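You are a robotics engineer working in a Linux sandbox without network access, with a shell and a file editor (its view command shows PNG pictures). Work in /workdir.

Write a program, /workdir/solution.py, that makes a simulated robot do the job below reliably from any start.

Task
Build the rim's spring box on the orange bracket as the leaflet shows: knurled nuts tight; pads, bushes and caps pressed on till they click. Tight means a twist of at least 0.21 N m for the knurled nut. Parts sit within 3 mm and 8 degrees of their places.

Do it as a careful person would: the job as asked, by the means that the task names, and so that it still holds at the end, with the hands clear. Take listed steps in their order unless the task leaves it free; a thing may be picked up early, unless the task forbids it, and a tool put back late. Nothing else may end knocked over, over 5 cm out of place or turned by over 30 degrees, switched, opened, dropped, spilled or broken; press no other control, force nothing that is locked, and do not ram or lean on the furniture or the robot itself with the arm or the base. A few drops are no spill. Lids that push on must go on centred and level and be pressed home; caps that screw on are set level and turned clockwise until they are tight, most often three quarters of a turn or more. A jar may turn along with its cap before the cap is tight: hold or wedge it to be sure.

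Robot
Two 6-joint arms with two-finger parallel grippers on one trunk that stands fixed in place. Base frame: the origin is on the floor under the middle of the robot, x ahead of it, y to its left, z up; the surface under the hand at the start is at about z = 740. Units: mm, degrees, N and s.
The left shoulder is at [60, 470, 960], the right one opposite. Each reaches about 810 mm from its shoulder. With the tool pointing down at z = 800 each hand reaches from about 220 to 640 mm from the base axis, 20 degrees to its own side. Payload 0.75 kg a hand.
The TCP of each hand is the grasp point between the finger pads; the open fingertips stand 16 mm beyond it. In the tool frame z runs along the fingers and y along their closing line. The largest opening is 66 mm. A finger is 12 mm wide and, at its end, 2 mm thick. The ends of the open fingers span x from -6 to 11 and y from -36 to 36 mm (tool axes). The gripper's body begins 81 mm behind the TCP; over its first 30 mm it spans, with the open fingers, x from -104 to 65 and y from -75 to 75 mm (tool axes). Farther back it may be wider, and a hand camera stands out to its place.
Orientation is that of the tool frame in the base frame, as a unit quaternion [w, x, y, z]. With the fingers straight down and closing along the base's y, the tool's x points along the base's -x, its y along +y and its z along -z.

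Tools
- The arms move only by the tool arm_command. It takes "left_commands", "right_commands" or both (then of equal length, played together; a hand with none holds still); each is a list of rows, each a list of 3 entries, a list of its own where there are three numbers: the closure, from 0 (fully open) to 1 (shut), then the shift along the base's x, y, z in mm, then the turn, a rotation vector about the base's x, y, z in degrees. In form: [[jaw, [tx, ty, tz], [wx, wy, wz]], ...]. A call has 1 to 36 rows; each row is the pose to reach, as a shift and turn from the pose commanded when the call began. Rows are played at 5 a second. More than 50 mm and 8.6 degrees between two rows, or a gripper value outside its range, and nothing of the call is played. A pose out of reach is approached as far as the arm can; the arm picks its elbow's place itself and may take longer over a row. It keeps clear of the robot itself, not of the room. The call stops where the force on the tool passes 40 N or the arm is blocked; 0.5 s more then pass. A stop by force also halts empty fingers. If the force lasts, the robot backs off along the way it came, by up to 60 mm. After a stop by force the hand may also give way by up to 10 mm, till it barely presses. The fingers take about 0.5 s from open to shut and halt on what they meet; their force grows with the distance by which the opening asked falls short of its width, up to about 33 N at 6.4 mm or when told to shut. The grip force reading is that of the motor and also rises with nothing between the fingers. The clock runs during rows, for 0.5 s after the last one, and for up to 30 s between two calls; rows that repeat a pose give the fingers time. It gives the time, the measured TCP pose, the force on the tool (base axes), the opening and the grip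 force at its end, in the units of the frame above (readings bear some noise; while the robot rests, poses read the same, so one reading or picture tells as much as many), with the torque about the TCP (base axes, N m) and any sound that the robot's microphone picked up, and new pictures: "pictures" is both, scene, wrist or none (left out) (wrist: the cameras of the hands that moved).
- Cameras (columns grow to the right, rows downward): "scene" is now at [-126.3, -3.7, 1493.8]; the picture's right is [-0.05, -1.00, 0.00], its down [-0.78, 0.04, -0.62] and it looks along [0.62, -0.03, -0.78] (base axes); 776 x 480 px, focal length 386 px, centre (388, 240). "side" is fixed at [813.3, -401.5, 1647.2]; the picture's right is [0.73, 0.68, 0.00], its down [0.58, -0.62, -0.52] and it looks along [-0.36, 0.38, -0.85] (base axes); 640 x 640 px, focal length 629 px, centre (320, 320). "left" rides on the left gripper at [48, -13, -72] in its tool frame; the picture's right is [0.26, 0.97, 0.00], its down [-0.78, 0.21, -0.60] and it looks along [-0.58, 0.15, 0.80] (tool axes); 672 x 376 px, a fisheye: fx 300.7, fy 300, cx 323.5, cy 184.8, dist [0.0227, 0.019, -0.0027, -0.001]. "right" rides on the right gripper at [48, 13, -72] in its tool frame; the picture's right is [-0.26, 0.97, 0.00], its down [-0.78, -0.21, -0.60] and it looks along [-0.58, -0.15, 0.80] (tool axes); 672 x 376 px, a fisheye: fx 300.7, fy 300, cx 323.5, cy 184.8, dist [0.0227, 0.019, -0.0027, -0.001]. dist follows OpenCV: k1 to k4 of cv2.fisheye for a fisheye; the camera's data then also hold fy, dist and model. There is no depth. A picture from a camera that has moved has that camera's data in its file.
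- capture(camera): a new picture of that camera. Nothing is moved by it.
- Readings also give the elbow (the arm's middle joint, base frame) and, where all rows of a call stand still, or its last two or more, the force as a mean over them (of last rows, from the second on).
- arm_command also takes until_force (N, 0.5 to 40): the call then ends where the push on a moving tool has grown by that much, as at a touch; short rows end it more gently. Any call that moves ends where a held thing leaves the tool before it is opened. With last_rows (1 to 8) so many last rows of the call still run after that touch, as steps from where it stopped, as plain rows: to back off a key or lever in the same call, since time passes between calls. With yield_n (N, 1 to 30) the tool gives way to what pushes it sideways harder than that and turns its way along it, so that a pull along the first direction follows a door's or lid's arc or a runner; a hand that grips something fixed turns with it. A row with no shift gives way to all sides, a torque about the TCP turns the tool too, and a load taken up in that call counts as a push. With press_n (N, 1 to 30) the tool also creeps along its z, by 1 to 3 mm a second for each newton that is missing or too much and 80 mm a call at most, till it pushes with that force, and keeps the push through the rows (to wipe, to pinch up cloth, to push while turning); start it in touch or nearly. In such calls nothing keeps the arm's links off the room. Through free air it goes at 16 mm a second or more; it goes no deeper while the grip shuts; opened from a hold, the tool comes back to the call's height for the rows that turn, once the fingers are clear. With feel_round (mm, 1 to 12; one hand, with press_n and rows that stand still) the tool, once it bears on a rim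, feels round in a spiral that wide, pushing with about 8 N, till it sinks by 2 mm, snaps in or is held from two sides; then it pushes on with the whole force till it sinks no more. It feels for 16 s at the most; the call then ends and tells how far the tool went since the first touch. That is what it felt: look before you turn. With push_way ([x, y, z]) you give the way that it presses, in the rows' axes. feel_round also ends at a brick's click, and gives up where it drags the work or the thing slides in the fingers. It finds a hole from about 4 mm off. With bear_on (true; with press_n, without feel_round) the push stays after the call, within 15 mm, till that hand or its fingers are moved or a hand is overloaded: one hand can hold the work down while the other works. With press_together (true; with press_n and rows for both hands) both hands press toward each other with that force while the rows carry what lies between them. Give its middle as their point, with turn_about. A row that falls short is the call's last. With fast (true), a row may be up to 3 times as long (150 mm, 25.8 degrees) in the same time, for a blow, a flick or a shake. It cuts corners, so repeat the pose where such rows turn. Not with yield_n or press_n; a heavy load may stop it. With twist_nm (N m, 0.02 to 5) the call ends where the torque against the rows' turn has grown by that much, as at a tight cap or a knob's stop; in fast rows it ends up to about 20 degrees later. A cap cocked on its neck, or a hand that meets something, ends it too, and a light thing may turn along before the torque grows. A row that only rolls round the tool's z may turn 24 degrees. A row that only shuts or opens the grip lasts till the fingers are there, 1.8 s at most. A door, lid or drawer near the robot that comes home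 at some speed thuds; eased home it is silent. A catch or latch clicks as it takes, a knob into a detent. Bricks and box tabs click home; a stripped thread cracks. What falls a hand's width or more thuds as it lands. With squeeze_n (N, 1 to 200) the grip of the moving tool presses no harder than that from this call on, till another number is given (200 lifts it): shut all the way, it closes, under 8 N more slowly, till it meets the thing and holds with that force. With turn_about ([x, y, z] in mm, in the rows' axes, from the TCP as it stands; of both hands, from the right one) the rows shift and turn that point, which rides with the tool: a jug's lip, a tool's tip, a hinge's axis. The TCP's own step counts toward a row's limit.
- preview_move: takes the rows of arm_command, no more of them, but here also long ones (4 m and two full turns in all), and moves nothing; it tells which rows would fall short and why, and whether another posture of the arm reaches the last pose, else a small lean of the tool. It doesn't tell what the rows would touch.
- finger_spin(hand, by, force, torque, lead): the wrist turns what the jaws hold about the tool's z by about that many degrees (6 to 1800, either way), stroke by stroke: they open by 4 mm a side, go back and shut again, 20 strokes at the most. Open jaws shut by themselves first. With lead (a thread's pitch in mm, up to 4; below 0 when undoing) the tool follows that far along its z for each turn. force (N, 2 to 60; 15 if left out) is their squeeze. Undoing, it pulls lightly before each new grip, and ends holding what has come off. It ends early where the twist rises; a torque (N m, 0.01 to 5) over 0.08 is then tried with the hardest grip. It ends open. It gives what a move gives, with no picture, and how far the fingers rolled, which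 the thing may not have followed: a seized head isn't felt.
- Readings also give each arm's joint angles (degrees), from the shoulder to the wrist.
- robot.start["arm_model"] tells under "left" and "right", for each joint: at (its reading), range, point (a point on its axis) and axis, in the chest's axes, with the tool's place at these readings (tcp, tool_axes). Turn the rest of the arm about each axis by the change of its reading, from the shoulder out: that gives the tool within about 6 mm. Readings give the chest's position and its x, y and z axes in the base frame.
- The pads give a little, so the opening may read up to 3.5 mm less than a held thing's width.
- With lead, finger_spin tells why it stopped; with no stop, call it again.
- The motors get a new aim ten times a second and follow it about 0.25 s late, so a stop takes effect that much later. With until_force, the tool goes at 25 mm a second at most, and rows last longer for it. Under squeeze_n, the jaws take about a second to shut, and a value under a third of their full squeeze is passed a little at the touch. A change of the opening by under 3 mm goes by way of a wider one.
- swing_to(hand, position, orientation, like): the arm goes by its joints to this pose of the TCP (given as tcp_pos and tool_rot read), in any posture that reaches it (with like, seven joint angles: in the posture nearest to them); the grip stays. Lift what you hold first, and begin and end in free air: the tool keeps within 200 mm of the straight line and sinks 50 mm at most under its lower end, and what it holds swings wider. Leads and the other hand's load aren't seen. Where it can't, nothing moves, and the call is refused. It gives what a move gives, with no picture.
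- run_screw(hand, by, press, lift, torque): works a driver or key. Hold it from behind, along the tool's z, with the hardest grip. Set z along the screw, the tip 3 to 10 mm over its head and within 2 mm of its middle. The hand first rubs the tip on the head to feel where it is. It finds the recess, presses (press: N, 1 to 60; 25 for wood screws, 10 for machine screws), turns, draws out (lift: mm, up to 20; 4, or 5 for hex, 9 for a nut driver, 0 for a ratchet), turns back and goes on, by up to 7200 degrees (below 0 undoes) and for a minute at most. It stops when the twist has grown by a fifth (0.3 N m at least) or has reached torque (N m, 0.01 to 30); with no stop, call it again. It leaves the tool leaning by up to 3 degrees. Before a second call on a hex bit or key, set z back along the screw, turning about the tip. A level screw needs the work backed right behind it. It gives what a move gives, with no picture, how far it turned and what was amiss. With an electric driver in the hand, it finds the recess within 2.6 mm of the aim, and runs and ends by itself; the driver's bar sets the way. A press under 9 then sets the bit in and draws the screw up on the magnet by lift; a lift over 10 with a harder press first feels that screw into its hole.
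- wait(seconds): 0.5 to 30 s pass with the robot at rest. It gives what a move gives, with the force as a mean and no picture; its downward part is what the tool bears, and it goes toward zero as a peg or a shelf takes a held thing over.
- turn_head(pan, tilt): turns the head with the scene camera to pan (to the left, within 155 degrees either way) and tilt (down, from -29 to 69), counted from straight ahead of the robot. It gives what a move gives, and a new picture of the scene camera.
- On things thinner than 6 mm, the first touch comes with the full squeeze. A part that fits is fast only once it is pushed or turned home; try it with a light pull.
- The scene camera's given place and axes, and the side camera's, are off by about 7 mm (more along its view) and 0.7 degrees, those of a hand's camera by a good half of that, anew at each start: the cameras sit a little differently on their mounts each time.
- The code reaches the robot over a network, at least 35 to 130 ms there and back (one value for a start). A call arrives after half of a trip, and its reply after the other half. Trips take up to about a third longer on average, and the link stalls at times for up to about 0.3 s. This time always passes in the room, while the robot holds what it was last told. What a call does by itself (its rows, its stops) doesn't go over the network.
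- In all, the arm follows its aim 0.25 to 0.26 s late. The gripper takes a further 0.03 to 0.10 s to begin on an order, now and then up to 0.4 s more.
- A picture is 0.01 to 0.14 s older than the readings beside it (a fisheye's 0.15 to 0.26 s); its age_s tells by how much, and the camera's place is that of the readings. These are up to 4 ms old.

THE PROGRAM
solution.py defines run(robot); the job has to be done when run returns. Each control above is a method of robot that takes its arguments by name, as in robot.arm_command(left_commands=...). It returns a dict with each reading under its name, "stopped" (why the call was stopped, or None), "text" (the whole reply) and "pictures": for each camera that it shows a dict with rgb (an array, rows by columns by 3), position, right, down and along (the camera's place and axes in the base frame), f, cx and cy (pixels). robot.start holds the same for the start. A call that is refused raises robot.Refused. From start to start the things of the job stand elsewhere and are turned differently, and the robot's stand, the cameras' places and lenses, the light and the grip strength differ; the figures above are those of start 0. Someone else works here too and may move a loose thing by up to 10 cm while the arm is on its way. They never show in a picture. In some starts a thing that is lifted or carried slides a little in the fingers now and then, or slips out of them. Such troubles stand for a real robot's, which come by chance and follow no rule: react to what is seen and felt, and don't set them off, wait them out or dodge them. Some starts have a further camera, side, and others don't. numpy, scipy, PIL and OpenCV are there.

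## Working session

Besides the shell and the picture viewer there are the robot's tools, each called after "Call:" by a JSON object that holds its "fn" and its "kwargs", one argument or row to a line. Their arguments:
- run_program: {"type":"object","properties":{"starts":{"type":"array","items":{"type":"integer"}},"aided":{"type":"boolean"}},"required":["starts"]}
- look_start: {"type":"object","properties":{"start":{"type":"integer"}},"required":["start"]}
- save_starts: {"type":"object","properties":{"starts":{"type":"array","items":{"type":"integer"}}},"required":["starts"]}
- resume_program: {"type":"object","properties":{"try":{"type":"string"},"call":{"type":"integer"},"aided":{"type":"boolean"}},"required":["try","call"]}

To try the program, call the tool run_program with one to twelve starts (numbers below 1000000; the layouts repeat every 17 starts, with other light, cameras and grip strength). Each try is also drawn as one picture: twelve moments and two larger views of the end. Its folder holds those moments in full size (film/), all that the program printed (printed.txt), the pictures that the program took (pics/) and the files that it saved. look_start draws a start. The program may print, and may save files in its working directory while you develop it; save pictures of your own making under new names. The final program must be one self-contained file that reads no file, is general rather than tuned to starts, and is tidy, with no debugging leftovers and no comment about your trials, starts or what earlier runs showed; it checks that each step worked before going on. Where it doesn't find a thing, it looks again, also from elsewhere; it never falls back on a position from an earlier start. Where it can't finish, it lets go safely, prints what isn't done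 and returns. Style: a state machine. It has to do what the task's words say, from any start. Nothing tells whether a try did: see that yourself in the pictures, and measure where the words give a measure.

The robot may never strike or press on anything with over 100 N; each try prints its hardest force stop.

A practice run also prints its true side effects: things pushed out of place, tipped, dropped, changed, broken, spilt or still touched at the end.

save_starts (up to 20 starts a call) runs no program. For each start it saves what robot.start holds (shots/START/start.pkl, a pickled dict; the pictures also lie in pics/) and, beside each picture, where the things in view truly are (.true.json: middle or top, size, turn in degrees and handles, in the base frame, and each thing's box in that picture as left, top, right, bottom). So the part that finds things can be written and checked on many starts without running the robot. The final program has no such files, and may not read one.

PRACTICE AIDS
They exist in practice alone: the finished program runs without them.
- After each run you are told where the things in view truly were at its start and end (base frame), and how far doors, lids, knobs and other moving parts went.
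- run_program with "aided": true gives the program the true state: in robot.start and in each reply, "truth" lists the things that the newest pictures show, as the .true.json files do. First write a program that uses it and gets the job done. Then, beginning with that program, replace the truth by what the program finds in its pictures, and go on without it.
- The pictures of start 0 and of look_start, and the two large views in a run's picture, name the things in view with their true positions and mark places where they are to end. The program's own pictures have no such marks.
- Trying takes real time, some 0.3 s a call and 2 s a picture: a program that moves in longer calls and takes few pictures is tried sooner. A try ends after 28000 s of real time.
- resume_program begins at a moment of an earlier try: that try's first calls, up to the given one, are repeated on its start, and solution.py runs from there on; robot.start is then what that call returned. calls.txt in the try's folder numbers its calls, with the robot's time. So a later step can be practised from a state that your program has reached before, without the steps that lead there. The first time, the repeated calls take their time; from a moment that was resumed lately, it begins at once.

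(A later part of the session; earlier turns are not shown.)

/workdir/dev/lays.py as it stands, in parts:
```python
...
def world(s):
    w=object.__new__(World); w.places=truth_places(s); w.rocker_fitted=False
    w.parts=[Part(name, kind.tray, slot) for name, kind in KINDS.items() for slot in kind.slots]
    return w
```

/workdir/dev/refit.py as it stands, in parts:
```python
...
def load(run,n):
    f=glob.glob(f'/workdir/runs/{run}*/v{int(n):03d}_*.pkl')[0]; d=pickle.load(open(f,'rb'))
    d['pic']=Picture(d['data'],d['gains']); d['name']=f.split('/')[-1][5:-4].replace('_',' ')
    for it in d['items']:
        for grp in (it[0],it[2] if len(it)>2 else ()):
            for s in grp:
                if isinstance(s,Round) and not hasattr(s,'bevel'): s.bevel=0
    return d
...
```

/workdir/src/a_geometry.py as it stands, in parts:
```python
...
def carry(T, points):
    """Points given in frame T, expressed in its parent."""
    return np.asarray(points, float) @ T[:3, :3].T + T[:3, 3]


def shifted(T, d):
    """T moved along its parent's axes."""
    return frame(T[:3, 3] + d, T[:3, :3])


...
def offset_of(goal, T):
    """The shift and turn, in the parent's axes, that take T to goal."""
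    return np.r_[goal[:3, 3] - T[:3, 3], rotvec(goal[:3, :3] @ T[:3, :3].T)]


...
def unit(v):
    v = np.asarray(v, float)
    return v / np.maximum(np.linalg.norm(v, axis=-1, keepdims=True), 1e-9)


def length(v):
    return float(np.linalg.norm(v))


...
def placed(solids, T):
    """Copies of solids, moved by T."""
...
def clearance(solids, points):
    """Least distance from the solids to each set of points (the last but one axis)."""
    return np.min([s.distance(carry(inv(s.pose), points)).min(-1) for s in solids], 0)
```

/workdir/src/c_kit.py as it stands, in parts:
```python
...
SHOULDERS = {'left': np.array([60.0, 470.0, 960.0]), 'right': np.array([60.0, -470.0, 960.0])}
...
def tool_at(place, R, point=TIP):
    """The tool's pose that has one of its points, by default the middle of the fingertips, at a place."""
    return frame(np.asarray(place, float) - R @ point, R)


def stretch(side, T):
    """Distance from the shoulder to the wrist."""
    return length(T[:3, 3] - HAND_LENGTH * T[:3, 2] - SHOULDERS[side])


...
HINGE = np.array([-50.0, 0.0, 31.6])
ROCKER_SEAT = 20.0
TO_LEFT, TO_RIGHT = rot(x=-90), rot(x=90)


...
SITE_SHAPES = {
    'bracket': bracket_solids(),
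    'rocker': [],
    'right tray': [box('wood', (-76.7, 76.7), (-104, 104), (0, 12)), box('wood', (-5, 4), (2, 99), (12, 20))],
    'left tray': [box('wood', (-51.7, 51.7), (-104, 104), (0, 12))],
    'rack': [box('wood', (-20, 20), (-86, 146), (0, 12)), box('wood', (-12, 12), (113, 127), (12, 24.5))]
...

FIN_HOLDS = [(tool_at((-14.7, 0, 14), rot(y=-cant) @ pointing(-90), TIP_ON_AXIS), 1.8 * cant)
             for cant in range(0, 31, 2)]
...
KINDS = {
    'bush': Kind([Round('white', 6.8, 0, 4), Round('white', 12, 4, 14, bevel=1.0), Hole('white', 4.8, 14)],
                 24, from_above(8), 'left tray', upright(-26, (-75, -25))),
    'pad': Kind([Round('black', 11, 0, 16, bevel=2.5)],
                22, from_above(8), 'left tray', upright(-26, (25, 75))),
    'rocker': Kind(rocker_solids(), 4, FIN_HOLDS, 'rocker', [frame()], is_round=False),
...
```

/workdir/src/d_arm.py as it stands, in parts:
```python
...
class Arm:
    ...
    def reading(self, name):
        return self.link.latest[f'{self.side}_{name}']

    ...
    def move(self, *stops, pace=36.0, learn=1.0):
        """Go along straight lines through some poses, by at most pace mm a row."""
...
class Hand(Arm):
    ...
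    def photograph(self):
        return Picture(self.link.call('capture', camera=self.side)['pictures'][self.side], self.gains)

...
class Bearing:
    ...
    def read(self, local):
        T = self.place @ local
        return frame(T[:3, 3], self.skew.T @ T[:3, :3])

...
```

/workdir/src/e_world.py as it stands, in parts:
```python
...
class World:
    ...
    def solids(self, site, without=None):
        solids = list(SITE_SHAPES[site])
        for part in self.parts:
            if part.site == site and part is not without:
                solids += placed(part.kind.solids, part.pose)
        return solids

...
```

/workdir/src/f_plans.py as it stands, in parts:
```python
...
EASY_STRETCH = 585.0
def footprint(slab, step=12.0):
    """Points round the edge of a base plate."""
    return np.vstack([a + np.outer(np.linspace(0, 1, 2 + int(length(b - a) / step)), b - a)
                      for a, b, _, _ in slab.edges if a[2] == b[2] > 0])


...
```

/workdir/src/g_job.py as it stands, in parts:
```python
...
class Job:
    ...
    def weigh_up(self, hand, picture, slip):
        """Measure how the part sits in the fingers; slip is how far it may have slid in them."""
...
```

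```bash
cd /workdir; cat src/e_world.py src/f_plans.py
```

```text
from d_arm import *  #dev

# ----------------------------------------------------------------------------
# Where things are
# ----------------------------------------------------------------------------

class Part:
    """A small part: the site that it lies on or is fitted to, and its pose there."""

    def __init__(self, name, site, pose):
        self.name, self.kind, self.site, self.pose = name, KINDS[name], site, pose


def top_view(picture, paint, height, cell):
    """Likeness to a paint on a level grid over the table, and the grid's x and y."""
    xs, ys = np.arange(190, 860, cell), np.arange(-540, 541, cell)
    grid = np.stack(np.meshgrid(xs, ys, [TABLE_Z + height], indexing='ij'), -1)[:, :, 0]
    pixels = picture.project(carry(inv(picture.told), grid))
    return sample(picture.likeness(paint), pixels) * np.float32(picture.shows(pixels)), grid


def find_slab(picture, slab, taken):
    """Best place for a site's base plate in the head's picture, away from the plates already taken."""
    cell, border = 4, 14
    corners = np.array([end for edge in slab.edges for end in edge[:2]])
    low, high = corners.min(0), corners.max(0)
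    view, grid = top_view(picture, slab.paint, high[2], cell)
    for other in taken:
        flat = carry(inv(other.pose), grid) * [1, 1, 0] + UP
        view[other.distance(flat) < 8] = 0
    span = np.arange(-42, 43) * cell
    patch = np.stack(np.meshgrid(span, span, [1.0], indexing='ij'), -1)[:, :, 0]
    best = (-np.inf, None)
    for angle in range(-60, 61, 3):
        local = patch @ rot(z=angle)
        outside = np.maximum(low - local, local - high)[..., :2].max(-1)
        inner, ring = outside < 0, (outside > 2) & (outside < border)
        score = cv2.filter2D(view, -1, np.float32(inner / inner.sum() - ring / ring.sum()),
                             borderType=cv2.BORDER_CONSTANT)
        peak = np.unravel_index(np.argmax(score), score.shape)
        if score[peak] > best[0]:
            best = (score[peak], frame((*grid[peak][:2], TABLE_Z), rot(z=angle)))
    return best


class World:
    """The sites (bracket, rocker, trays, rack) as the head sees them, and the parts on them."""

    def __init__(self, link):
        self.link = link
        self.gains = grey_gains(link.latest['pictures']['scene']['rgb'])
        self.places = {}
        self.parts = [Part(name, kind.tray, slot) for name, kind in KINDS.items() for slot in kind.slots]

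    def solids(self, site, without=None):
        solids = list(SITE_SHAPES[site])
        for part in self.parts:
            if part.site == site and part is not without:
                solids += placed(part.kind.solids, part.pose)
        return solids

    def around(self, site, without=None):
        """Everything that stands on the table, in one site's frame."""
        back = inv(self.places[site])
        return [solid for name, place in self.places.items()
                for solid in placed(self.solids(name, without), back @ place)] + placed(ROOM, back)

    def head_picture(self, pan=0.0, tilt=48.0):
        self.link.call('turn_head', pan=pan, tilt=tilt)
        return Picture(self.link.call('capture', camera='scene')['pictures']['scene'], self.gains)

    def survey(self, picture):
        """Find the sites in a picture of the head's; gives those that are missing."""
        taken, missing = [], []
        for site in SITE_SHAPES:
            shape = self.solids(site)
            if not shape:
                continue
            score, place = find_slab(picture, shape[0], taken)
            if score < 0.3:
                missing.append(site)
                continue
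            fit = Fit(picture, shape, inv(picture.told) @ place, (6, 6, 0, 0, 0, 4),
                      reaches=(4, 3, 2), step=4.0)
            self.places[site] = picture.told @ fit.pose
            taken += placed(shape[:1], self.places[site])
            log('survey', site, self.places[site][:2, 3], round(heading(self.places[site]), 1), round(score, 2), round(fit.share, 2))  #dev
        keep('survey', picture, [(self.solids(s), inv(picture.told) @ p) for s, p in self.places.items() if self.solids(s)])  #dev
        return missing

    def bearing(self, hand, site):
        if site not in hand.bearings:
            hand.bearings[site] = Bearing(shifted(self.places[site], hand.offset), hand.skew)
        return hand.bearings[site]

    def sight(self, hand, site, picture, doubt=4.0):
        """Fit a site to a hand's picture and learn from it; gives the site's pose in the camera's frame.

        doubt is how far (mm) the site may be from where the hand expects it.
        """
        bearing, read = self.bearing(hand, site), hand.pose
        solids = self.solids(site)
        hiders = hand.in_view()
        expected = hand.mount @ inv(bearing.local(read))
        for doubt in (doubt, max(30.0, doubt)):
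            steps = np.linspace(-doubt, doubt, 2 * int(np.ceil(doubt / 2.5)) + 1)
            turns = (0,) if doubt < 10 else (-9, -6, -3, 0, 3, 6, 9)
            moves = [frame((x, y, 0), rot(z=a)) for a in turns for x in steps for y in steps]
            guess, _ = best_guess(picture, solids, expected, moves, hiders, step=6.0)
            tilt = 0.7 if doubt < 10 else 3.0
            fit = Fit(picture, solids, guess, (4 + tilt, 4 + tilt, 2 + 2 * tilt, tilt, tilt, 2), hiders,
                      reaches=(8, 5, 3, 3) if doubt < 10 else (16, 12, 8, 5, 3, 3))
            if fit.share > 0.5 and fit.count > 40:
                break
        else:
            log('sight failed', site, fit.share, fit.count, keep('lost ' + site, picture, [(solids, fit.pose, hiders)], expected=expected))  #dev
            return None
        log('  sight', site, untwist(inv(expected) @ fit.pose), 'share', round(fit.share, 2), fit.count, 'spread', fit.spread.round(2).tolist(), keep(site, picture, [(solids, fit.pose, hiders)], read=read, mount=hand.mount, gap=hand.gap))  #dev
        bearing.learn(read, inv(fit.pose) @ hand.mount)
        hand.skew = bearing.skew
        return fit.pose


def grid(*halves, steps=(1.5, 1.5, 1.5, 3.0, 3.0, 3.0)):
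    """Moves that cover so much to each side along and about x, y and z."""
    spans = [np.linspace(-half, half, 2 * int(np.ceil(half / step)) + 1) for half, step in zip(halves, steps)]
    return [twist(v) for v in np.stack(np.meshgrid(*spans), -1).reshape(-1, 6)]


def find_part(picture, part, pivot, guess, hiders, doubt, slack):
    """Fit a part to a picture; gives its pose in the camera's frame, and the fit.

    pivot is a frame on the part; doubt (how far to search) and slack go by its axes.
    """
    solids = placed(part.kind.solids, inv(pivot))
    step = 1.0 if len(solids) < 5 else 2.0
    start, _ = best_guess(picture, solids, guess @ pivot, grid(*doubt), hiders, step=1.5 * step, gap=2.5)
    fit = Fit(picture, solids, guess @ pivot, slack, hiders, reaches=(6, 4, 3, 3), step=step, start=start)
    log('  part', part.name, untwist(inv(guess @ pivot) @ fit.pose), 'share', round(fit.share, 2), fit.count, keep(part.name, picture, [(solids, fit.pose, hiders)], guess=guess, pivot=pivot))  #dev
    return fit.pose @ inv(pivot), fit
from e_world import *  #dev

# ----------------------------------------------------------------------------
# Planning
# ----------------------------------------------------------------------------

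EASY_STRETCH = 585.0


def footprint(slab, step=12.0):
    """Points round the edge of a base plate."""
    return np.vstack([a + np.outer(np.linspace(0, 1, 2 + int(length(b - a) / step)), b - a)
                      for a, b, _, _ in slab.edges if a[2] == b[2] > 0])


def slide_path(world, goal):
    """Places of the bracket from where it stands to goal (x, y, heading), keeping off the trays."""
    start = world.places['bracket']
    first = np.array([start[0, 3], start[1, 3], heading(start)])
    others = [solid for site, place in world.places.items() if site != 'bracket'
              for solid in placed(SITE_SHAPES[site][:1], place)]
    edge = footprint(SITE_SHAPES['bracket'][0]) * [1, 1, 0.5]
    changes = np.array([(0, y, a) for y in range(-39, 40, 3) for a in range(-21, 22, 3)], float)
    effort = ((changes[:, None] - changes) ** 2).sum(2) * 0.05
    count = max(2, int(abs(goal[0] - first[0]) / 15))
    straight = [first + (np.asarray(goal) - first) * (k + 1) / count for k in range(count)]
    middle = len(changes) // 2
    cost, choices = np.where(np.arange(len(changes)) == middle, 0, np.inf), []
    for spot in straight:
        points = np.array([carry(standing(*(spot + change)), edge) for change in changes])
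        total = cost + effort
        choices.append(total.argmin(1))
        cost = total.min(1) + np.maximum(25 - clearance(others, points), 0) ** 2 * 0.1
    index, path = middle, []
    for spot, choice in zip(straight[::-1], choices[::-1]):
        path.insert(0, standing(*(spot + changes[index])))
        index = choice[index]
    return path


def standing(x, y, turn):
    return frame((x, y, TABLE_Z), rot(z=turn))


def strain(hand, read):
    """Cost of a pose for the arm: infinite out of reach, least upright and in the middle of its range."""
    reach = stretch(hand.side, read)
    tilt = np.degrees(np.arccos(np.clip(-read[2, 2], -1, 1)))
    level = rot(*(unit(np.cross(read[:3, 2], -UP)) * tilt)) @ read[:3, :3]
    roll = abs(wrap(heading(level) + 180 - outward(hand.side, read[:3, 3])))
    if reach > FULL_STRETCH - 3 or roll > 140 or tilt > 62:
        return np.inf
    return (max(reach - 560, 0) / 10) ** 2 + roll * 0.03 + tilt * 0.25


def crowding(world, site, part, hand, tools):
    """Cost of each of some tool poses for how near the gripper comes to other things."""
    body = gripper_points(hand.side, part.kind.width + 10)
    at_tips = body[:, 2] > TIP[2] - 8
    near = [solid for solid in world.around(site, part) if clearance([solid], tools[0][None, :3, 3]) < 170]
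    points = np.array([carry(tool, body) for tool in tools])
    room = np.minimum(clearance(near, points[:, ~at_tips]), clearance(near, points[:, at_tips]) + 6)
    return np.maximum(9 - room, 0) * 3 + np.maximum(2 - room, 0) * 30


def best_approach(world, hand, site, part, seat, hold, rise=0.0):
    """The best turn about its own axis for a part that is to be at seat in some hold; and its cost."""
    bearing = world.bearing(hand, site)
    seats = [seat @ frame(R=rot(z=turn)) for turn in part.kind.turns]
    costs = np.array([max(strain(hand, bearing.read(s @ hold)),
                          strain(hand, bearing.read(shifted(s @ frame(rise * UP) @ hold, 10 * UP)))) for s in seats])
    reached = np.flatnonzero(np.isfinite(costs))
    if len(reached):
        costs[reached] += crowding(world, site, part, hand, [seats[k] @ hold for k in reached])
    return seats[np.argmin(costs)], costs.min()


def choose_hold(world, hand, part, holds, seat=None, rise=0.0):
    """The hold that suits both where a part lies and its seat, and the part's pose turned to suit that."""
    options = []
    for hold, penalty in holds:
        turned, cost = best_approach(world, hand, part.site, part, part.pose, hold)
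        cost += penalty
        if seat is not None and part.kind.turns[0]:
            cost += best_approach(world, hand, 'bracket', part, seat, hold, rise)[1]
        options.append((cost, hold, turned))
        if len(options) > 2 and options[-3][0] < min(options[-2][0], cost, 15):
            break
    cost, hold, turned = min(options, key=lambda option: option[0])
    log('hold', part.name, 'tool', rotvec((turned @ hold)[:3, :3] @ pointing(0).T), [round(o[0]) if o[0] < 1e4 else None for o in options])  #dev
    if cost > 200:
        raise Trouble(f'the {hand.side} hand cannot get at the {part.name}')
    return hold, turned
```

```bash
cd /workdir; cat src/g_job.py; cat dev/t_tow.py dev/t_hold.py dev/lays.py dev/show.py L
```

```text
from f_plans import *  #dev

LEFT_SPOT = (295.0, 42.0, 0.0)
WORK_SPOT = (310.0, -5.0, 0.0)
# Where to aim, try after try, when a part meets the rim of its seat.
FEELS = [(0, 0), (0, 0)] + [tuple(rot(z=135 * k)[:2, 0] * (1.3 + 0.15 * k)) for k in range(8)]


class Job:
    def __init__(self, robot):
        self.link = Link(robot)
        self.hands = {side: Hand(self.link, side) for side in SHOULDERS}
        self.world = World(self.link)

    def look(self, hand, site, doubt=4.0):
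        picture = hand.photograph()
        seen = self.world.sight(hand, site, picture, doubt)
        if seen is None:
            raise Trouble(f'the {site} is not where it was')
        return picture, seen

    def survey(self):
        for hand in self.hands.values():
            hand.park()
        return self.world.survey(self.world.head_picture())

    def drag(self, goal):
        world = self.world
        place = world.places['bracket']
        options = []
        for side, way in (('left', 1), ('right', -1)):
            for lean in range(0, 50, 3):
                grip = tool_at((-50, 52 * way, 27), pointing(0, lean))
                if stretch(side, place @ grip) < EASY_STRETCH:
                    options.append((lean, side, way, grip))
                    break
        lean, side, way, grip = min(options, key=lambda option: option[0])
        hand = self.hands[side]
        log('drag', side, lean)  #dev
        hand.bearings.pop('bracket', None)
        bearing = world.bearing(hand, 'bracket')
        hand.opening = 36
        hand.travel(bearing.read(shifted(grip, (-20, 0, 85))))
        self.look(hand, 'bracket', 30)
        hand.move(bearing.read(shifted(grip, (0, 0, 38))))
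        self.look(hand, 'bracket')
        hand.move(bearing.read(grip), pace=8)
        hand.settle(bearing.read(grip), 2.0, 2.0)
        hand.jaws(0, squeeze_n=200)
        log('gap', hand.gap)  #dev
        self.look(hand, 'bracket')
        hand.offset = bearing.place[:3, 3] - place[:3, 3]
        log('offset', hand.offset)  #dev
        body = gripper_points(side, 36)
        path = [p for p in slide_path(world, goal) if clearance(ROOM[1:], carry(p @ grip, body)) > 14]
        held, sag = inv(bearing.place) @ hand.pose, hand.sag
        for want in path + path[-1:]:
            want = shifted(want, hand.offset)
            now = hand.pose @ inv(held)
            level = frame(now[:3, 3] * [1, 1, 0] + bearing.place[2, 3] * UP, rot(z=heading(now)))
            hand.move(want @ inv(bearing.place) @ level @ held, pace=8, learn=0.5)
            now = hand.pose @ inv(held)
            bearing.place = frame(now[:3, 3], rot(z=heading(now)))
            self.look(hand, 'bracket', 8)
            log('lag', want[:2, 3], offset_of(want, bearing.place), 'sag', hand.sag - sag)  #dev
        hand.sag = sag
        hand.relax()
        hand.jaws(36)
        hand.move(shifted(hand.pose, 30 * UP), pace=10)
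        hand.park()

    def get_bearing(self, hand, site, point):
        """Have a first look at a site from well above, if this hand has not seen it yet."""
        bearing = self.world.bearing(hand, site)
        if not bearing.known:
            target = carry(bearing.place, point)
            views = [tool_at(target + 100 * UP, pointing(outward(hand.side, target), lean)) for lean in (10, 25, 35)]
            hand.travel(next((v for v in views if stretch(hand.side, v) < FULL_STRETCH + 15), views[-1]))
            self.look(hand, site, 30)
        return bearing

    def pick(self, hand, part, holds, seat=None, rise=0.0, width=None):
        world, site, width = self.world, part.site, width or part.kind.width
        hand.opening = width + 22
        bearing = self.get_bearing(hand, site, carry(part.pose @ holds[0][0], TIP))
        hold, part.pose = choose_hold(world, hand, part, holds, seat, rise)
        hand.travel(bearing.read(shifted(part.pose @ hold, 42 * UP)))
        picture, seen = self.look(hand, site, 8)
        if site != part.name:
            pivot = inv(part.pose) @ frame(carry(part.pose @ hold, TIP))
            hiders = hand.in_view() + placed(world.solids(site, part), seen)
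            turn = 2.0 if abs(part.pose[2, 2]) < 0.5 else 0.0
            found, fit = find_part(picture, part, pivot, seen @ part.pose, hiders, (6, 6, 0, 0, 0, 0),
                                   (4, 4, 0.3, turn / 2, turn / 2, turn))
            if fit.share < 0.4:
                raise Trouble(f'the {part.name} is not where it was')
            part.pose = inv(seen) @ found
        hand.move(bearing.read(shifted(part.pose @ hold, 28 * UP)), pace=6)
        hand.move(bearing.read(part.pose @ hold), pace=6, learn=0.7)
        hand.settle(bearing.read(part.pose @ hold), 1.2, 1.4)
        hand.jaws(0, rows=5, squeeze_n=30)
        log('gap', hand.gap, hand.reading('gripper_force'))  #dev
        if not -4 < hand.gap - width < 3 or hand.gap < 2:
            raise Trouble(f'the {part.name} was missed')
        lying, part.site, hand.load = part.pose, hand.side, part

        def take_over(tool):
            off = carry(inv(tool) @ lying @ hold, TIP) - TIP
            part.pose = frame(off * [1, 0, 1]) @ inv(hold)
            log('  off', off)  #dev

        take_over(bearing.local(hand.pose))
        if site != part.name:
            picture, seen = self.look(hand, site)
            take_over(inv(seen) @ hand.mount)
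            self.weigh_up(hand, picture, 0.3)
        hand.move(shifted(hand.pose, 15 * UP), pace=6)

    def weigh_up(self, hand, picture, slip):
        """Measure how the part sits in the fingers; slip is how far it may have slid in them."""
        part = hand.load
        if hand.gap < part.kind.width - 4 or hand.gap < 2:
            raise Trouble(f'the {part.name} has left the fingers')
        pivot = inv(part.pose) @ frame(TIP - [0, 0, 4])
        long = part.name in ('rocker', 'pin')
        swing = 2 * slip if part.name == 'rocker' else 0
        slack = (1 + slip, 0.2 + swing / 5, slip, 0.3 + swing, slip + long, 0.3 + long)
        best = 0.35
        for doubt in ((0,) * 6, (3 + slip, 0, 1.5 + slip, swing, 2 * slip * long, 0)):
            found, fit = find_part(picture, part, pivot, hand.mount @ part.pose, hand.fingers_in_view(), doubt, slack)
            if fit.share > best:
                best, pose = fit.share + 0.1, inv(hand.mount) @ found
            if best > 0.8:
                break
        if best > 0.35:
            part.pose = pose

    def tool_for(self, hand, seat, rise=0.0):
        """The tool's reading that has the held part so far along its axis from a seat."""
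        return self.world.bearing(hand, 'bracket').read(seat @ frame(rise * UP) @ inv(hand.load.pose))

    def off_seat(self, hand, seat):
        """Where the held part is in its seat's frame, by the readings."""
        return inv(seat) @ self.world.bearing(hand, 'bracket').local(hand.pose) @ hand.load.pose

    def axis(self, hand, seat):
        return self.world.bearing(hand, 'bracket').place[:3, :3] @ seat[:3, 2]

    def view(self, hand, doubt=4.0, slip=0.3):
        picture, _ = self.look(hand, 'bracket', doubt)
        self.weigh_up(hand, picture, slip)

    def carry_to(self, hand, seat, rise):
        """Bring the held part near the start of its way to the seat; gives the seat, turned to suit the hand."""
        world, part = self.world, hand.load
        seat, cost = best_approach(world, hand, 'bracket', part, seat, inv(part.pose), rise)
        log('place', rotvec((seat @ inv(part.pose))[:3, :3] @ pointing(0).T), round(cost))  #dev
        known = world.bearing(hand, 'bracket').known
        hand.travel(shifted(self.tool_for(hand, seat, rise + 12 * np.sign(rise)), (15 if known else 30) * UP))
        self.view(hand, 8 if known else 30, 2.0)
        return seat

    def line_up(self, hand, seat, rise, nose=0.0):
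        """Set the held part's nose just before the entry, on the line along which it will be fed."""
        for gap, within in ((10, 2.0), (7, 0.6), (7, 0.7), (7, 0.9)):
            point = carry(hand.load.pose, nose * UP)
            way = hand.arc(point) if seat[2, 2] > 0.9 else self.axis(hand, seat) * np.sign(rise)
            hand.settle(shifted(self.tool_for(hand, seat, rise), gap * way), within, 0.45 * gap, point, way)
            self.view(hand)
            point = carry(hand.load.pose, nose * UP)
            miss = carry(hand.pose, point) - carry(self.tool_for(hand, seat, rise), point)
            log('line up', round(length(np.cross(miss, way)), 1), round(miss @ way, 1), rotvec(self.off_seat(hand, seat)[:3, :3]))  #dev
            if length(np.cross(miss, way)) < min(within + 0.2, 0.8) or (within > 0.8 > gap / 10):
                return

    def feed(self, hand, seat, rise):
        """Move the held part along its axis to so far from the seat; gives where it got to."""
        hand.move(self.tool_for(hand, seat, rise), pace=5, learn=0)
        off = self.off_seat(hand, seat)
        log('feed', round(rise, 1), off[:3, 3], rotvec(off[:3, :3]), hand.reading('force'))  #dev
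        return off[2, 3]

    def push(self, hand, seat, rise, amount):
        force = hand.push(-np.sign(rise) * self.axis(hand, seat), amount, hand.load.pose[:3, 3])
        off = self.off_seat(hand, seat)
        log('push', amount, round(force, 1), off[:3, 3], rotvec(off[:3, :3]), hand.reading('force'))  #dev
        return force

    def engage(self, hand, seat, rise, nose=0.0):
        """Get the held part past the entry of its seat."""
        out, clicks = np.sign(rise), self.link.clicks

        def entered():
            return (rise - self.off_seat(hand, seat)[2, 3]) * out > 2.5 or self.link.clicks > clicks

        for aside in FEELS:
            aim = seat @ frame((*aside, 0))
            self.line_up(hand, aim, rise, nose)
            if seat[2, 2] > 0.9:
                hand.dip(self.off_seat(hand, seat)[2, 3] - rise + 4, hand.load.pose[:3, 3])
                log('dip', self.off_seat(hand, seat)[:3, 3], hand.reading('force'))  #dev
            else:
                self.feed(hand, aim, rise - 4.5 * out)
            if not entered():
                self.push(hand, aim, rise, 5)
            if entered():
                return
            self.view(hand); log('MISSED at', self.off_seat(hand, seat)[:3, 3])  #dev
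            hand.relax()
            self.feed(hand, aim, rise + 14 * out)
        raise Trouble(f'the {hand.load.name} does not go on')

    def slide(self, hand, seat, end):
        """Lead the engaged part on to so far from the seat; gives how far short it stays."""
        at = self.off_seat(hand, seat)[2, 3]
        way = np.sign(end - at)
        for stop in np.linspace(at, end, int(abs(end - at) / 22) + 2)[1:]:
            at = self.feed(hand, seat, stop)
            if (stop - at) * way > 7:
                break
        return (end - at) * way

    def press_home(self, hand, seat, rise, clicks):
        """Push till the part clicks."""
        for _ in range(7):
            if self.link.clicks > clicks or self.push(hand, seat, rise, 5) > 30:
                break
        hand.relax()
        return self.link.clicks > clicks

    def let_go(self, hand, seat):
        part = hand.load
        hand.relax()
        hand.jaws(part.kind.width + 9, squeeze_n=200)
        part.site, part.pose, hand.load = 'bracket', seat, None

    def inspect(self, hand, part, lift=40):
        hand.move(shifted(hand.pose, lift * UP), pace=12)
        picture, seen = self.look(hand, 'bracket')
        hiders = hand.in_view() + placed(self.world.solids('bracket', part), seen)
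        found, fit = find_part(picture, part, frame(), seen @ part.pose, hiders, (1.5, 1.5, 6, 0, 0, 0), (1, 1, 4, 2, 2, 1))
        log('INSPECT', part.name, untwist(inv(seen @ part.pose) @ found), round(fit.share, 2))  #dev
from lays import *
for s in range(17):
    w=world(s); P=w.places['rocker']; edge=footprint(KINDS['rocker'].solids[0])*[1,1,.5]
    others=placed(SITE_SHAPES['left tray'][:1],w.places['left tray'])
    fin=carry(P,(-14.7,0,0)); best=(1e9,)
    for a in range(90,200,5):
      for turn in (-15,0,15):
        d=rot(z=a)[:,0]
        for k in range(0,160,5):
            Q=shifted(P,d*k)@frame(R=rot(z=turn*min(k/40,1)))
            if clearance(others,carry(Q,edge))<12 or Q[1,3]>380: break
            r=length((carry(Q,(-14.7,0,0))-SHOULDERS['left'])[:2])
            c=max(r,525)+0.05*k+0.1*abs(turn)
            if c<best[0]: best=(c,round(r),a,k,turn)
    print(s,P[:2,3].round(),round(heading(P)),'r',round(length((fin-SHOULDERS['left'])[:2])),'out',round(outward('left',fin)),'tray',w.places['left tray'][:2,3].round(),round(heading(w.places['left tray'])),best[1:])
from lays import *
import f_plans, time
L=[]
f_plans.log=lambda *a:L.append(a)
class H:
    def __init__(s,side): s.side=side; s.bearings={}; s.offset=np.zeros(3); s.skew=np.eye(3)
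for s in range(17):
    w=world(s); w.places['bracket']=standing(310,-5,0); out=[]
    for name,side,seat,rise in [('rocker','left',frame((0,0,20)),88),('pin','right',frame((-50,-137.5,31.6),TO_LEFT),-52),('pin cap','right',None,0)]:
        part=[p for p in w.parts if p.name==name][-1]; h=H(side)
        try: hold,_=choose_hold(w,h,part,part.kind.holds,seat,rise)
        except Trouble as e: out.append('FAIL')
        out.append(f"{name} {L[-1][3].round()} {min([c for c in L[-1][4] if c is not None],default=None)}")
        if name=='rocker': part.site,part.pose='bracket',seat
    print(s,' | '.join(out))
import sys,json,glob; sys.path.insert(0,'/workdir/src')
from f_plans import *
def truth_places(s):
    th={}
    for f in glob.glob(f'/workdir/shots/{s}/pics/*.true.json'):
        for t in json.load(open(f))['things']: th[(t['name'],tuple(t['centre']))]=t
    by=lambda n:[t for k,t in th.items() if k[0]==n]
    P={}
    b=by('rim bracket')[0]; P['bracket']=standing(*b['centre'][:2],b['yaw']+90)
    b=by('rocker plate')[0]; P['rocker']=standing(*b['centre'][:2],b['yaw']+90)@frame((-5,0,0))
    c=by('spring cup'); P['left tray']=standing(*np.mean([t['centre'][:2] for t in c],0),c[0]['yaw']+90)@frame((-26,0,0))
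    c=by('spring keeper'); P['right tray']=standing(*np.mean([t['centre'][:2] for t in c],0),c[0]['yaw']+90)@frame((-53.3,50,0))
    b=by('hinge pin')[0]; P['rack']=standing(*b['centre'][:2],b['yaw'])
    return P
def world(s):
    w=object.__new__(World); w.places=truth_places(s); w.rocker_fitted=False
    w.parts=[Part(name, kind.tray, slot) for name, kind in KINDS.items() for slot in kind.slots]
    return w
"""show.py rundir cols scale [crop=x0,y0,x1,y1] [raw] ids... -> m.png"""
import sys,glob; sys.path.insert(0,'/workdir/dev')
from viz import *
from e_world import *
run=glob.glob(f'/workdir/runs/{sys.argv[1]}*')[0]; cols=int(sys.argv[2]); sc=float(sys.argv[3]); ims=[]; crop=None; raw=False
for a in sys.argv[4:]:
    if a.startswith('crop='): crop=[int(v) for v in a[5:].split(',')]; continue
    if a=='raw': raw=True; continue
    if a=='over': raw=False; continue
    r=run
    if ':' in a: r=glob.glob(f'/workdir/runs/{a.split(":")[0]}*')[0]; a=a.split(':')[1]
    f=glob.glob(f'{r}/v{int(a):03d}_*.pkl')[0]; d=pickle.load(open(f,'rb'))
    pic=Picture(d['data'],d['gains']); S=max(sc,1)
    im=overlay(pic,[] if raw else d['items'],S)
    if pic.fisheye: im=im[::-1,::-1]
    if crop: im=im[int(crop[1]*S):int(crop[3]*S),int(crop[0]*S):int(crop[2]*S)]
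    im=np.ascontiguousarray(im)
    if sc<1: im=cv2.resize(im,None,fx=sc,fy=sc,interpolation=cv2.INTER_AREA)
    cv2.putText(im,f.split('/')[-1][:-4],(4,14),0,0.45,(255,255,0),1); ims.append(im)
mont(ims,cols,flip=False)
#!/bin/bash
# L run [from-pattern] [grep -v pattern]
f=$(ls -d /workdir/runs/$1*|head -1)/log.txt
sed -n "/${2:-.}/,\$p" $f | sed 's/ spread \[[^]]*\]//; s/  */ /g; s/\[ /[/g; s/ \]/]/g; s/^\[[0-9.]* #\([0-9]*\)\]/\1/' | grep -Ev "${3:-NOTHING}|^ *File|^ *~|^ *\^" | cut -c1-${W:-150}
```

View /workdir/start0/pics/000_scene.png

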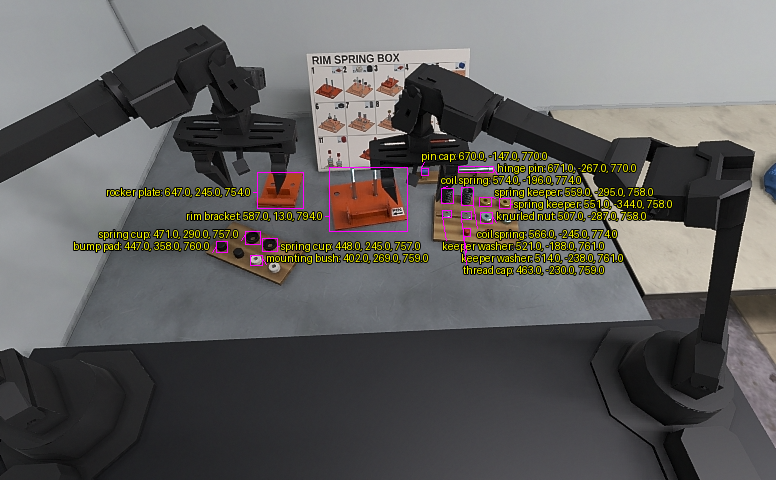

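```bash
cd /workdir; ls runs | tail -20; ls runs/017*; python3 dev/t_tow.py; ls *.png
```

```text
005_start0
006_start0
007_start0
008_start0
008_start1
009_start0
009_start10
010_start0
011_start0
012_start0
013_start0
014_start0
014_start1
014_start2
015_start0
016_start0
017_start0
018_start0
019_start0
020_start0
calls.txt
ck_3.pkl
ck_4.pkl
ck_5.pkl
ck_6.pkl
ck_7.pkl
film
film.png
log.txt
pics
printed.txt
solution.py
v001_left_tray.pkl
v002_left_tray.pkl
v003_bush.pkl
v004_left_tray.pkl
v005_bush.pkl
v006_bracket.pkl
v007_bush.pkl
v008_bracket.pkl
v009_bush.pkl
v010_bracket.pkl
v011_bush.pkl
v012_bracket.pkl
v013_bush.pkl
v014_left_tray.pkl
v015_bush.pkl
v016_left_tray.pkl
v017_bush.pkl
v018_bracket.pkl
v019_bush.pkl
v020_bush.pkl
v021_bracket.pkl
v022_bush.pkl
v023_bush.pkl
v024_bracket.pkl
v025_bush.pkl
v026_bush.pkl
v027_bracket.pkl
v028_bush.pkl
v029_bush.pkl
v030_bracket.pkl
v031_bush.pkl
v032_left_tray.pkl
v033_pad.pkl
v034_left_tray.pkl
v035_pad.pkl
v036_bracket.pkl
v037_pad.pkl
v038_bracket.pkl
v039_pad.pkl
v040_bracket.pkl
v041_pad.pkl
v042_bracket.pkl
v043_pad.pkl
v044_left_tray.pkl
v045_pad.pkl
v046_left_tray.pkl
v047_pad.pkl
v048_pad.pkl
v049_bracket.pkl
v050_pad.pkl
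v051_bracket.pkl
v052_pad.pkl
v053_bracket.pkl
v054_pad.pkl
v055_bracket.pkl
v056_pad.pkl
v057_bracket.pkl
v058_pad.pkl
v059_bracket.pkl
v060_bracket.pkl
v061_bracket.pkl
v062_bracket.pkl
v063_bracket.pkl
v064_bracket.pkl
v065_survey.pkl
v066_rocker.pkl
v067_rocker.pkl
v068_rocker.pkl
v069_rocker.pkl
0 [642. 245.] -5 r 610 out -21 tray [436. 279.] -27 (537, 175, 75, -15)
1 [659. 210.] 7 r 640 out -24 tray [454. 270.] -16 (543, 110, 155, -15)
2 [662. 254.] 32 r 630 out -21 tray [468. 280.] 4 (527, 120, 140, -15)
3 [654. 204.] -17 r 636 out -24 tray [458. 237.] 27 (525, 125, 135, 0)
4 [654. 228.] 14 r 630 out -23 tray [464. 292.] 21 (525, 120, 140, 0)
5 [648. 211.] -5 r 628 out -24 tray [473. 262.] -16 (562, 100, 140, 0)
6 [661. 244.] 12 r 630 out -21 tray [471. 303.] -9 (545, 115, 125, -15)
7 [645. 253.] -3 r 610 out -21 tray [482. 289.] -3 (544, 105, 130, 0)
8 [661. 205.] 7 r 644 out -24 tray [484. 273.] -17 (576, 100, 140, -15)
9 [663. 249.] -9 r 628 out -20 tray [459. 272.] -1 (524, 120, 145, 0)
10 [646. 239.] -9 r 616 out -22 tray [455. 223.] -5 (523, 115, 140, 15)
11 [664. 243.] -11 r 631 out -21 tray [422. 276.] 10 (525, 145, 110, 0)
12 [644. 205.] -8 r 627 out -25 tray [483. 248.] -2 (554, 100, 155, 0)
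13 [674. 230.] 2 r 646 out -22 tray [506. 307.] 21 (556, 110, 155, 15)
14 [658. 245.] -17 r 624 out -21 tray [474. 286.] -1 (533, 115, 140, 15)
15 [665. 259.] 9 r 628 out -20 tray [437. 272.] -27 (534, 120, 135, 15)
16 [660. 237.] -33 r 629 out -21 tray [478. 248.] 16 (523, 120, 150, -15)
m.png
m2.png
```

```bash
cd /workdir; cat runs/020*/solution.py | head -50; W=200 ./L 020 . "sight|survey" | head -70
```

```text
import sys; sys.path.insert(0,'/workdir/src')
from g_job import *
def run(robot):
    link=Link(robot); h=Arm(link,'left'); h.opening=0
    def show(t): print(t,h.command-h.angles,h.angles,h.pose[:3,3],round(length((h.pose[:3,3]-SHOULDERS['left'])[:2])),h.reading('force'),flush=True)
    show('start'); T=h.pose; way=unit((SHOULDERS['left']-T[:3,3])*[1,1,0])
    T=frame(T[:3,3],pointing(-90))
    try:
        for d in (20,40,60,80):
            h.move(shifted(T,way*d),pace=6,learn=0); show('in')
            h.move(shifted(T,way*d+40*UP),pace=8,learn=0); show('  up')
            link.call('wait',seconds=1); show('  wait')
    except Trouble as e: print(e); show('stopped')
1 play 7 cmd [21.4 64.3 39.3 -0.2 77.1 -68.6] q [21.2 63.8 39.2 -0.1 76.9 -68.2] sag [0. 0. 0. 0. 0. 0.] 588 [2.0, -0.2, 1.3]
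2 play 9 cmd [21.4 59.4 37.6 0.2 81.9 -68.8] q [21.3 63.7 37.2 -0.1 81.7 -68.5] sag [0. 0. 0. 0. 0. 0.] 590 [13.1, -4.1, -13.3]
4 play 7 cmd [21.4 56.1 52.9 0.2 70.3 -68.8] q [21.4 57.2 52.4 -0.1 70.3 -68.8] sag [0. 0. 0. 0. 0. 0.] 567 [13.8, -3.8, -2.7]
5 play 9 cmd [21.3 52.7 50.7 0.2 75.4 -68.6] q [21.4 57.1 51.2 -0.1 74.8 -68.5] sag [0. 0. 0. 0. 0. 0.] 569 [13.8, -6.0, -14.8]
7 play 6 cmd [21.3 51.3 62.6 0.1 65.4 -68.8] q [21.4 52.1 62.5 -0.1 65.3 -68.5] sag [0. 0. 0. 0. 0. 0.] 546 [11.6, -4.8, -3.7]
8 play 9 cmd [21.3 47.6 60.5 0.2 70.6 -68.8] q [21.3 49.8 60.8 -0.1 70.3 -68.5] sag [0. 0. 0. 0. 0. 0.] 550 [2.0, -1.3, -9.7]
10 play 9 cmd [21.2 47.2 70.8 0.1 61.3 -68.8] q [21.6 47.5 70.1 -0.1 61. -69.1] sag [0. 0. 0. 0. 0. 0.] 528 [12.5, -6.4, -0.4]
11 play 8 cmd [21.3 43.3 68.8 0.1 66.6 -68.6] q [21.5 45.4 68.7 0. 66.9 -68.4] sag [0. 0. 0. 0. 0. 0.] 531 [5.5, -1.5, -9.3]
```

```bash
cd /workdir; python3 - <<'E'
import cv2,glob,numpy as np
ims=[]
for s in range(17):
    f=glob.glob(f'shots/{s}/pics/*scene.png')[0]; im=cv2.imread(f)[30:350,40:700]; im=cv2.resize(im,None,fx=.5,fy=.5,interpolation=cv2.INTER_AREA); cv2.putText(im,str(s),(3,14),0,.5,(0,255,255),1); ims.append(im)
ims+= [ims[0]*0]*3
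cv2.imwrite('m.png',np.vstack([np.hstack(ims[i:i+4]) for i in range(0,20,4)]))
E
```

```text
(no output)
```

View /workdir/m.png

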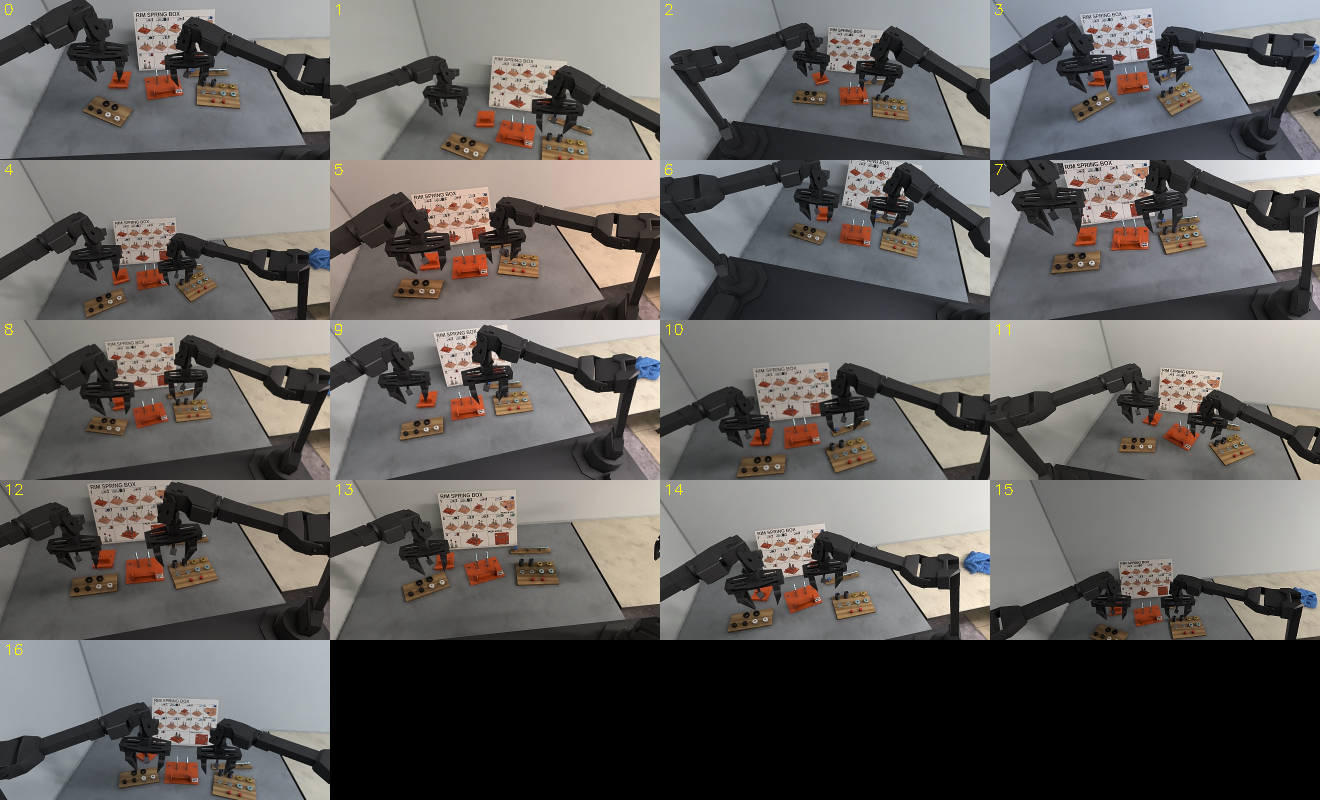

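```bash
cd /workdir; python3 - <<'E'
import re
p='src/f_plans.py'; s=open(p).read()
s=s.replace('''def standing(x, y, turn):''','''def tow_path(world):
    """Places of the rocker on its way round the trays to where the left arm can lift it."""
    start = world.places['rocker']
    others = plates(world, 'rocker')
    edge = footprint(KINDS['rocker'].solids[0]) * [1, 1, 0.5]
    options = []
    for angle in range(80, 181, 10):
        for count in range(12):
            path = [shifted(start, rot(z=angle)[:, 0] * 30 * k) for k in range(count + 1)]
            inward = (SHOULDERS['left'] - carry(path[-1], FIN)) * [1, 1, 0]
            rest = max(length(inward) - LIFTING_RADIUS, 0)
            path += [shifted(path[-1], unit(inward) * d) for d in np.linspace(0, rest, int(rest / 30) + 2)[1:]]
            room = clearance(others, np.array([carry(place, edge) for place in path[1:]])).min()
            options.append((30 * count + rest + 40 * max(18 - room, 0), path[1:]))
    return min(options, key=lambda option: option[0])[1]


def standing(x, y, turn):''')
s=s.replace('''    others = [solid for site, place in world.places.items() if site != 'bracket'
              for solid in placed(SITE_SHAPES[site][:1], place)]
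''','''    others = plates(world, 'bracket')
''')
s=s.replace('''def slide_path(world, goal):''','''def plates(world, but):
    """The base plates of all sites but one."""
    return [solid for site, place in world.places.items() if site != but
            for solid in placed(world.solids(site)[:1], place)]


def slide_path(world, goal):''')
s=s.replace("EASY_STRETCH = 585.0\n","EASY_STRETCH = 585.0\nLIFTING_RADIUS = 520.0\n")
open(p,'w').write(s)
p='src/c_kit.py'; s=open(p).read()
s=s.replace("ROCKER_SEAT = 20.0\n","ROCKER_SEAT = 20.0\nFIN = np.array([-14.7, 0.0, 12.0])\n")
s=s.replace("tool_at((-14.7, 0, 14), rot(y=-cant)","tool_at(FIN, rot(y=-cant)")
open(p,'w').write(s)

p='src/g_job.py'; s=open(p).read()
s=s.replace('''            self.weigh_up(hand, picture, 0.3)
        hand.move(shifted(hand.pose, 15 * UP), pace=6)
''','''            self.weigh_up(hand, picture, 0.3)

    def tow(self, hand):
        """Slide the held rocker toward the shoulder, which cannot lift it at a long reach."""
        bearing, sag = hand.bearings['rocker'], hand.sag
        offset = bearing.place @ inv(self.world.places['rocker'])
        for place in tow_path(self.world):
            bearing.place = offset @ place
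            tools = [bearing.read(hold) for hold, _ in FIN_HOLDS]
            want = next((T for T in tools if stretch(hand.side, T) < EASY_STRETCH), tools[-1])
            hand.move(want, pace=8, learn=0.3)
            hand.sag = np.clip(hand.sag, sag - 0.8, sag + 0.8)
            log('tow', place[:2, 3], offset_of(want, hand.pose), hand.sag - sag, hand.reading('force'))  #dev
        hand.load.pose = inv(FIN_HOLDS[0][0])
        for _ in range(2):
            hand.move(shifted(want, 40 * UP), pace=8)
        self.weigh_up(hand, hand.photograph(), 4.0)
''')
open(p,'w').write(s)
p='dev/driver2.py'; s=open(p).read()
s=s.replace('''    if name=='rocker':
        h.move(shifted(h.pose,45*UP),pace=8); log('gap',h.gap)
        j.weigh_up(h,h.photograph(),4); j.weigh_up(h,h.photograph(),1)
''','''    if name=='rocker': j.tow(h)
    else: h.move(shifted(h.pose,15*UP),pace=6)
''')
open(p,'w').write(s)
E
cat > dev/t_tow.py <<'E'
from lays import *
import time
for s in range(17):
    w=world(s); w.places['bracket']=standing(310,-5,0); t=time.time(); p=tow_path(w)
    edge=footprint(KINDS['rocker'].solids[0])*[1,1,.5]
    print(s,len(p),p[-1][:2,3].round(),round(clearance(plates(w,'rocker'),np.array([carry(q,edge) for q in p])).min()),round(time.time()-t,2))
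E
python3 dev/t_tow.py; cp dev/driver2.py solution.py
```

```text
0 7 [593. 424.] 19 0.12
1 9 [594. 448.] 30 0.1
2 7 [590. 425.] 20 0.16
3 6 [577. 335.] 23 0.16
4 6 [584. 372.] 25 0.16
5 9 [593. 426.] 28 0.16
6 9 [594. 480.] 24 0.16
7 9 [595. 464.] 28 0.16
8 11 [594. 448.] 28 0.16
9 8 [591. 446.] 23 0.16
10 6 [587. 381.] 20 0.16
11 4 [565. 295.] 20 0.16
12 9 [592. 420.] 26 0.17
13 11 [595. 470.] 18 0.17
14 8 [594. 453.] 28 0.16
15 7 [593. 429.] 25 0.16
16 7 [589. 407.] 31 0.1
```

Call:
{"fn": "resume_program", "kwargs": {
  "try": "017_start0",
  "call": 196
}}

```text
start 0: the program ran to its end; ended at 358 s after 23 calls; force stops 0; side effects: sb rocker is still touched; picture: runs/021_start0/film.png
truly, at the start (base frame, mm): rim bracket middle [587.0, 13.0, 794.0], turned -82.0 degrees; rocker plate middle [647.0, 245.0, 754.0], turned -95.0 degrees; hinge pin middle [671.0, -267.0, 770.0], turned 0.0 degrees; spring cup middle [471.0, 290.0, 757.0], turned -117.0 degrees; coil spring middle [574.0, -196.0, 774.0], turned -99.0 degrees; spring keeper middle [559.0, -295.0, 758.0], turned -99.0 degrees; keeper washer middle [521.0, -188.0, 761.0], turned -99.0 degrees; spring cup middle [448.0, 245.0, 757.0], turned -117.0 degrees; coil spring middle [566.0, -245.0, 774.0], turned -29.0 degrees; spring keeper middle [551.0, -344.0, 758.0], turned -99.0 degrees; keeper washer middle [514.0, -238.0, 761.0], turned -99.0 degrees; pin cap middle [670.0, -147.0, 770.0], turned 0.0 degrees; bump pad middle [447.0, 358.0, 760.0], turned -117.0 degrees; mounting bush middle [402.0, 269.0, 759.0], turned -117.0 degrees; knurled nut middle [507.0, -287.0, 758.0], turned -99.0 degrees; thread cap middle [463.0, -230.0, 759.0], turned -99.0 degrees
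truly, at the end (base frame, mm): rim bracket middle [304.0, -4.0, 794.0], turned -87.0 degrees; rocker plate middle [302.0, -3.0, 901.0], turned -88.0 degrees; hinge pin middle [671.0, -267.0, 770.0], turned 0.0 degrees; spring cup middle [471.0, 289.0, 757.0], turned -117.0 degrees; coil spring middle [574.0, -196.0, 774.0], turned -99.0 degrees; spring keeper middle [559.0, -295.0, 758.0], turned -99.0 degrees; keeper washer middle [521.0, -188.0, 761.0], turned -99.0 degrees; spring cup middle [448.0, 245.0, 757.0], turned -117.0 degrees; coil spring middle [566.0, -245.0, 774.0], turned -29.0 degrees; spring keeper middle [551.0, -344.0, 758.0], turned -99.0 degrees; keeper washer middle [514.0, -238.0, 761.0], turned -99.0 degrees; pin cap middle [670.0, -147.0, 770.0], turned 0.0 degrees; bump pad middle [364.0, -31.0, 753.0], turned 96.0 degrees; mounting bush middle [353.0, -76.0, 748.0], turned -127.0 degrees; knurled nut middle [507.0, -287.0, 758.0], turned -99.0 degrees; thread cap middle [463.0, -230.0, 759.0], turned -99.0 degrees
```

```bash
cd /workdir; W=200 ./L 021 . "survey|play" | head -70; python3 dev/show.py 021 2 1 $(ls runs/021*/ | grep '^v' | tail -4 | cut -c2-4)
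```

```text
196 ==== STEP 7
198 sight rocker [-1. -12.1 -1.2 -1.9 -1.4 -2.6] share 1.0 127 v001_rocker
198 hold rocker tool [4.7 -4.7 -89.9] [None, None, None, 21, 22, 24, 27, 31, 35, 39, 43, 47, 51, 55, 59, 63]
200 sight rocker [1.6 0.4 0.4 0. -0.2 -0.] share 1.0 135 v002_rocker
202 settle [1.8 -1.2 3.1] 2.2 3.1 tilt 0.6
203 settle [-3.4 2.2 -3.] 4.1 -3.0 tilt 0.5
204 settle [0.6 -0.9 1.8] 1.1 1.8 tilt 0.4
205 settle [1. 1. -0.] 1.4 -0.0 tilt 0.3
206 gap 4.4 33.3
206 off [-0.9 -0.6 -0.6]
207 tow [652.7 287.4] [2.1 9.3 -1.7 0.7 0.2 0.] [-0.2 0.1 -0.1 -0.2 0.1 -0.2] [12.1, -5.6, -2.7]
208 tow [647.5 316.9] [1.4 2.9 0.2 0.4 -0.3 0.2] [-0.3 0.1 -0.1 -0.3 0.1 -0.1] [-10.1, 1.1, 0.2]
209 tow [642.3 346.5] [0.6 2.4 0.4 0. -0.1 0.4] [-0.3 0. -0. -0.3 0. -0.1] [14.0, -4.7, -3.0]
210 tow [637.1 376.] [0.3 1. 0.3 -0.1 -0.1 0.7] [-0.4 -0. 0. -0.3 -0. 0.1] [12.8, -3.0, -4.3]
211 tow [631.9 405.6] [-0.5 0.6 0.5 -0.1 -0.2 0.6] [-0.4 -0.1 0.2 -0.3 -0.2 0.2] [12.1, -2.4, -5.2]
212 tow [626.7 435.1] [1.3 0.9 0.4 -0. -0.3 -0.1] [-0.4 -0.1 0.2 -0.3 -0.3 0.1] [12.2, -1.0, -6.0]
213 tow [610.2 436.1] [0.4 -2.6 0.7 -0.2 -0.3 -0.5] [-0.4 -0.2 0.3 -0.2 -0.4 0.] [12.1, -0.9, -5.2]
214 tow [593.7 437.1] [1. -2.6 0.3 0. 0.1 -0.3] [-0.3 -0.1 0.2 -0.2 -0.3 0.] [10.6, -1.1, -7.2]
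217 part rocker [-0.5 0.1 -0.1 -0.4 0.4 0.1] share 0.94 110 v003_rocker
217 place [-0.6 0. -89.9] 21
219 sight failed bracket 0.8461538461538461 11 v004_lost_bracket
219 Traceback (most recent call last):
 try: go(robot)
 log('==== STEP',k); STEPS[k](j); ckpt(j,k+1)
 lambda j:bring(j,WORK_SPOT),lambda j:put(j,'left','rocker',(0,0),20,88)]
 seat=j.carry_to(h,seat,rise)
 self.view(hand, 8 if known else 30, 2.0)
 picture, _ = self.look(hand, 'bracket', doubt)
 raise Trouble(f'the {site} is not where it was')
d_arm.Trouble: the bracket is not where it was
```

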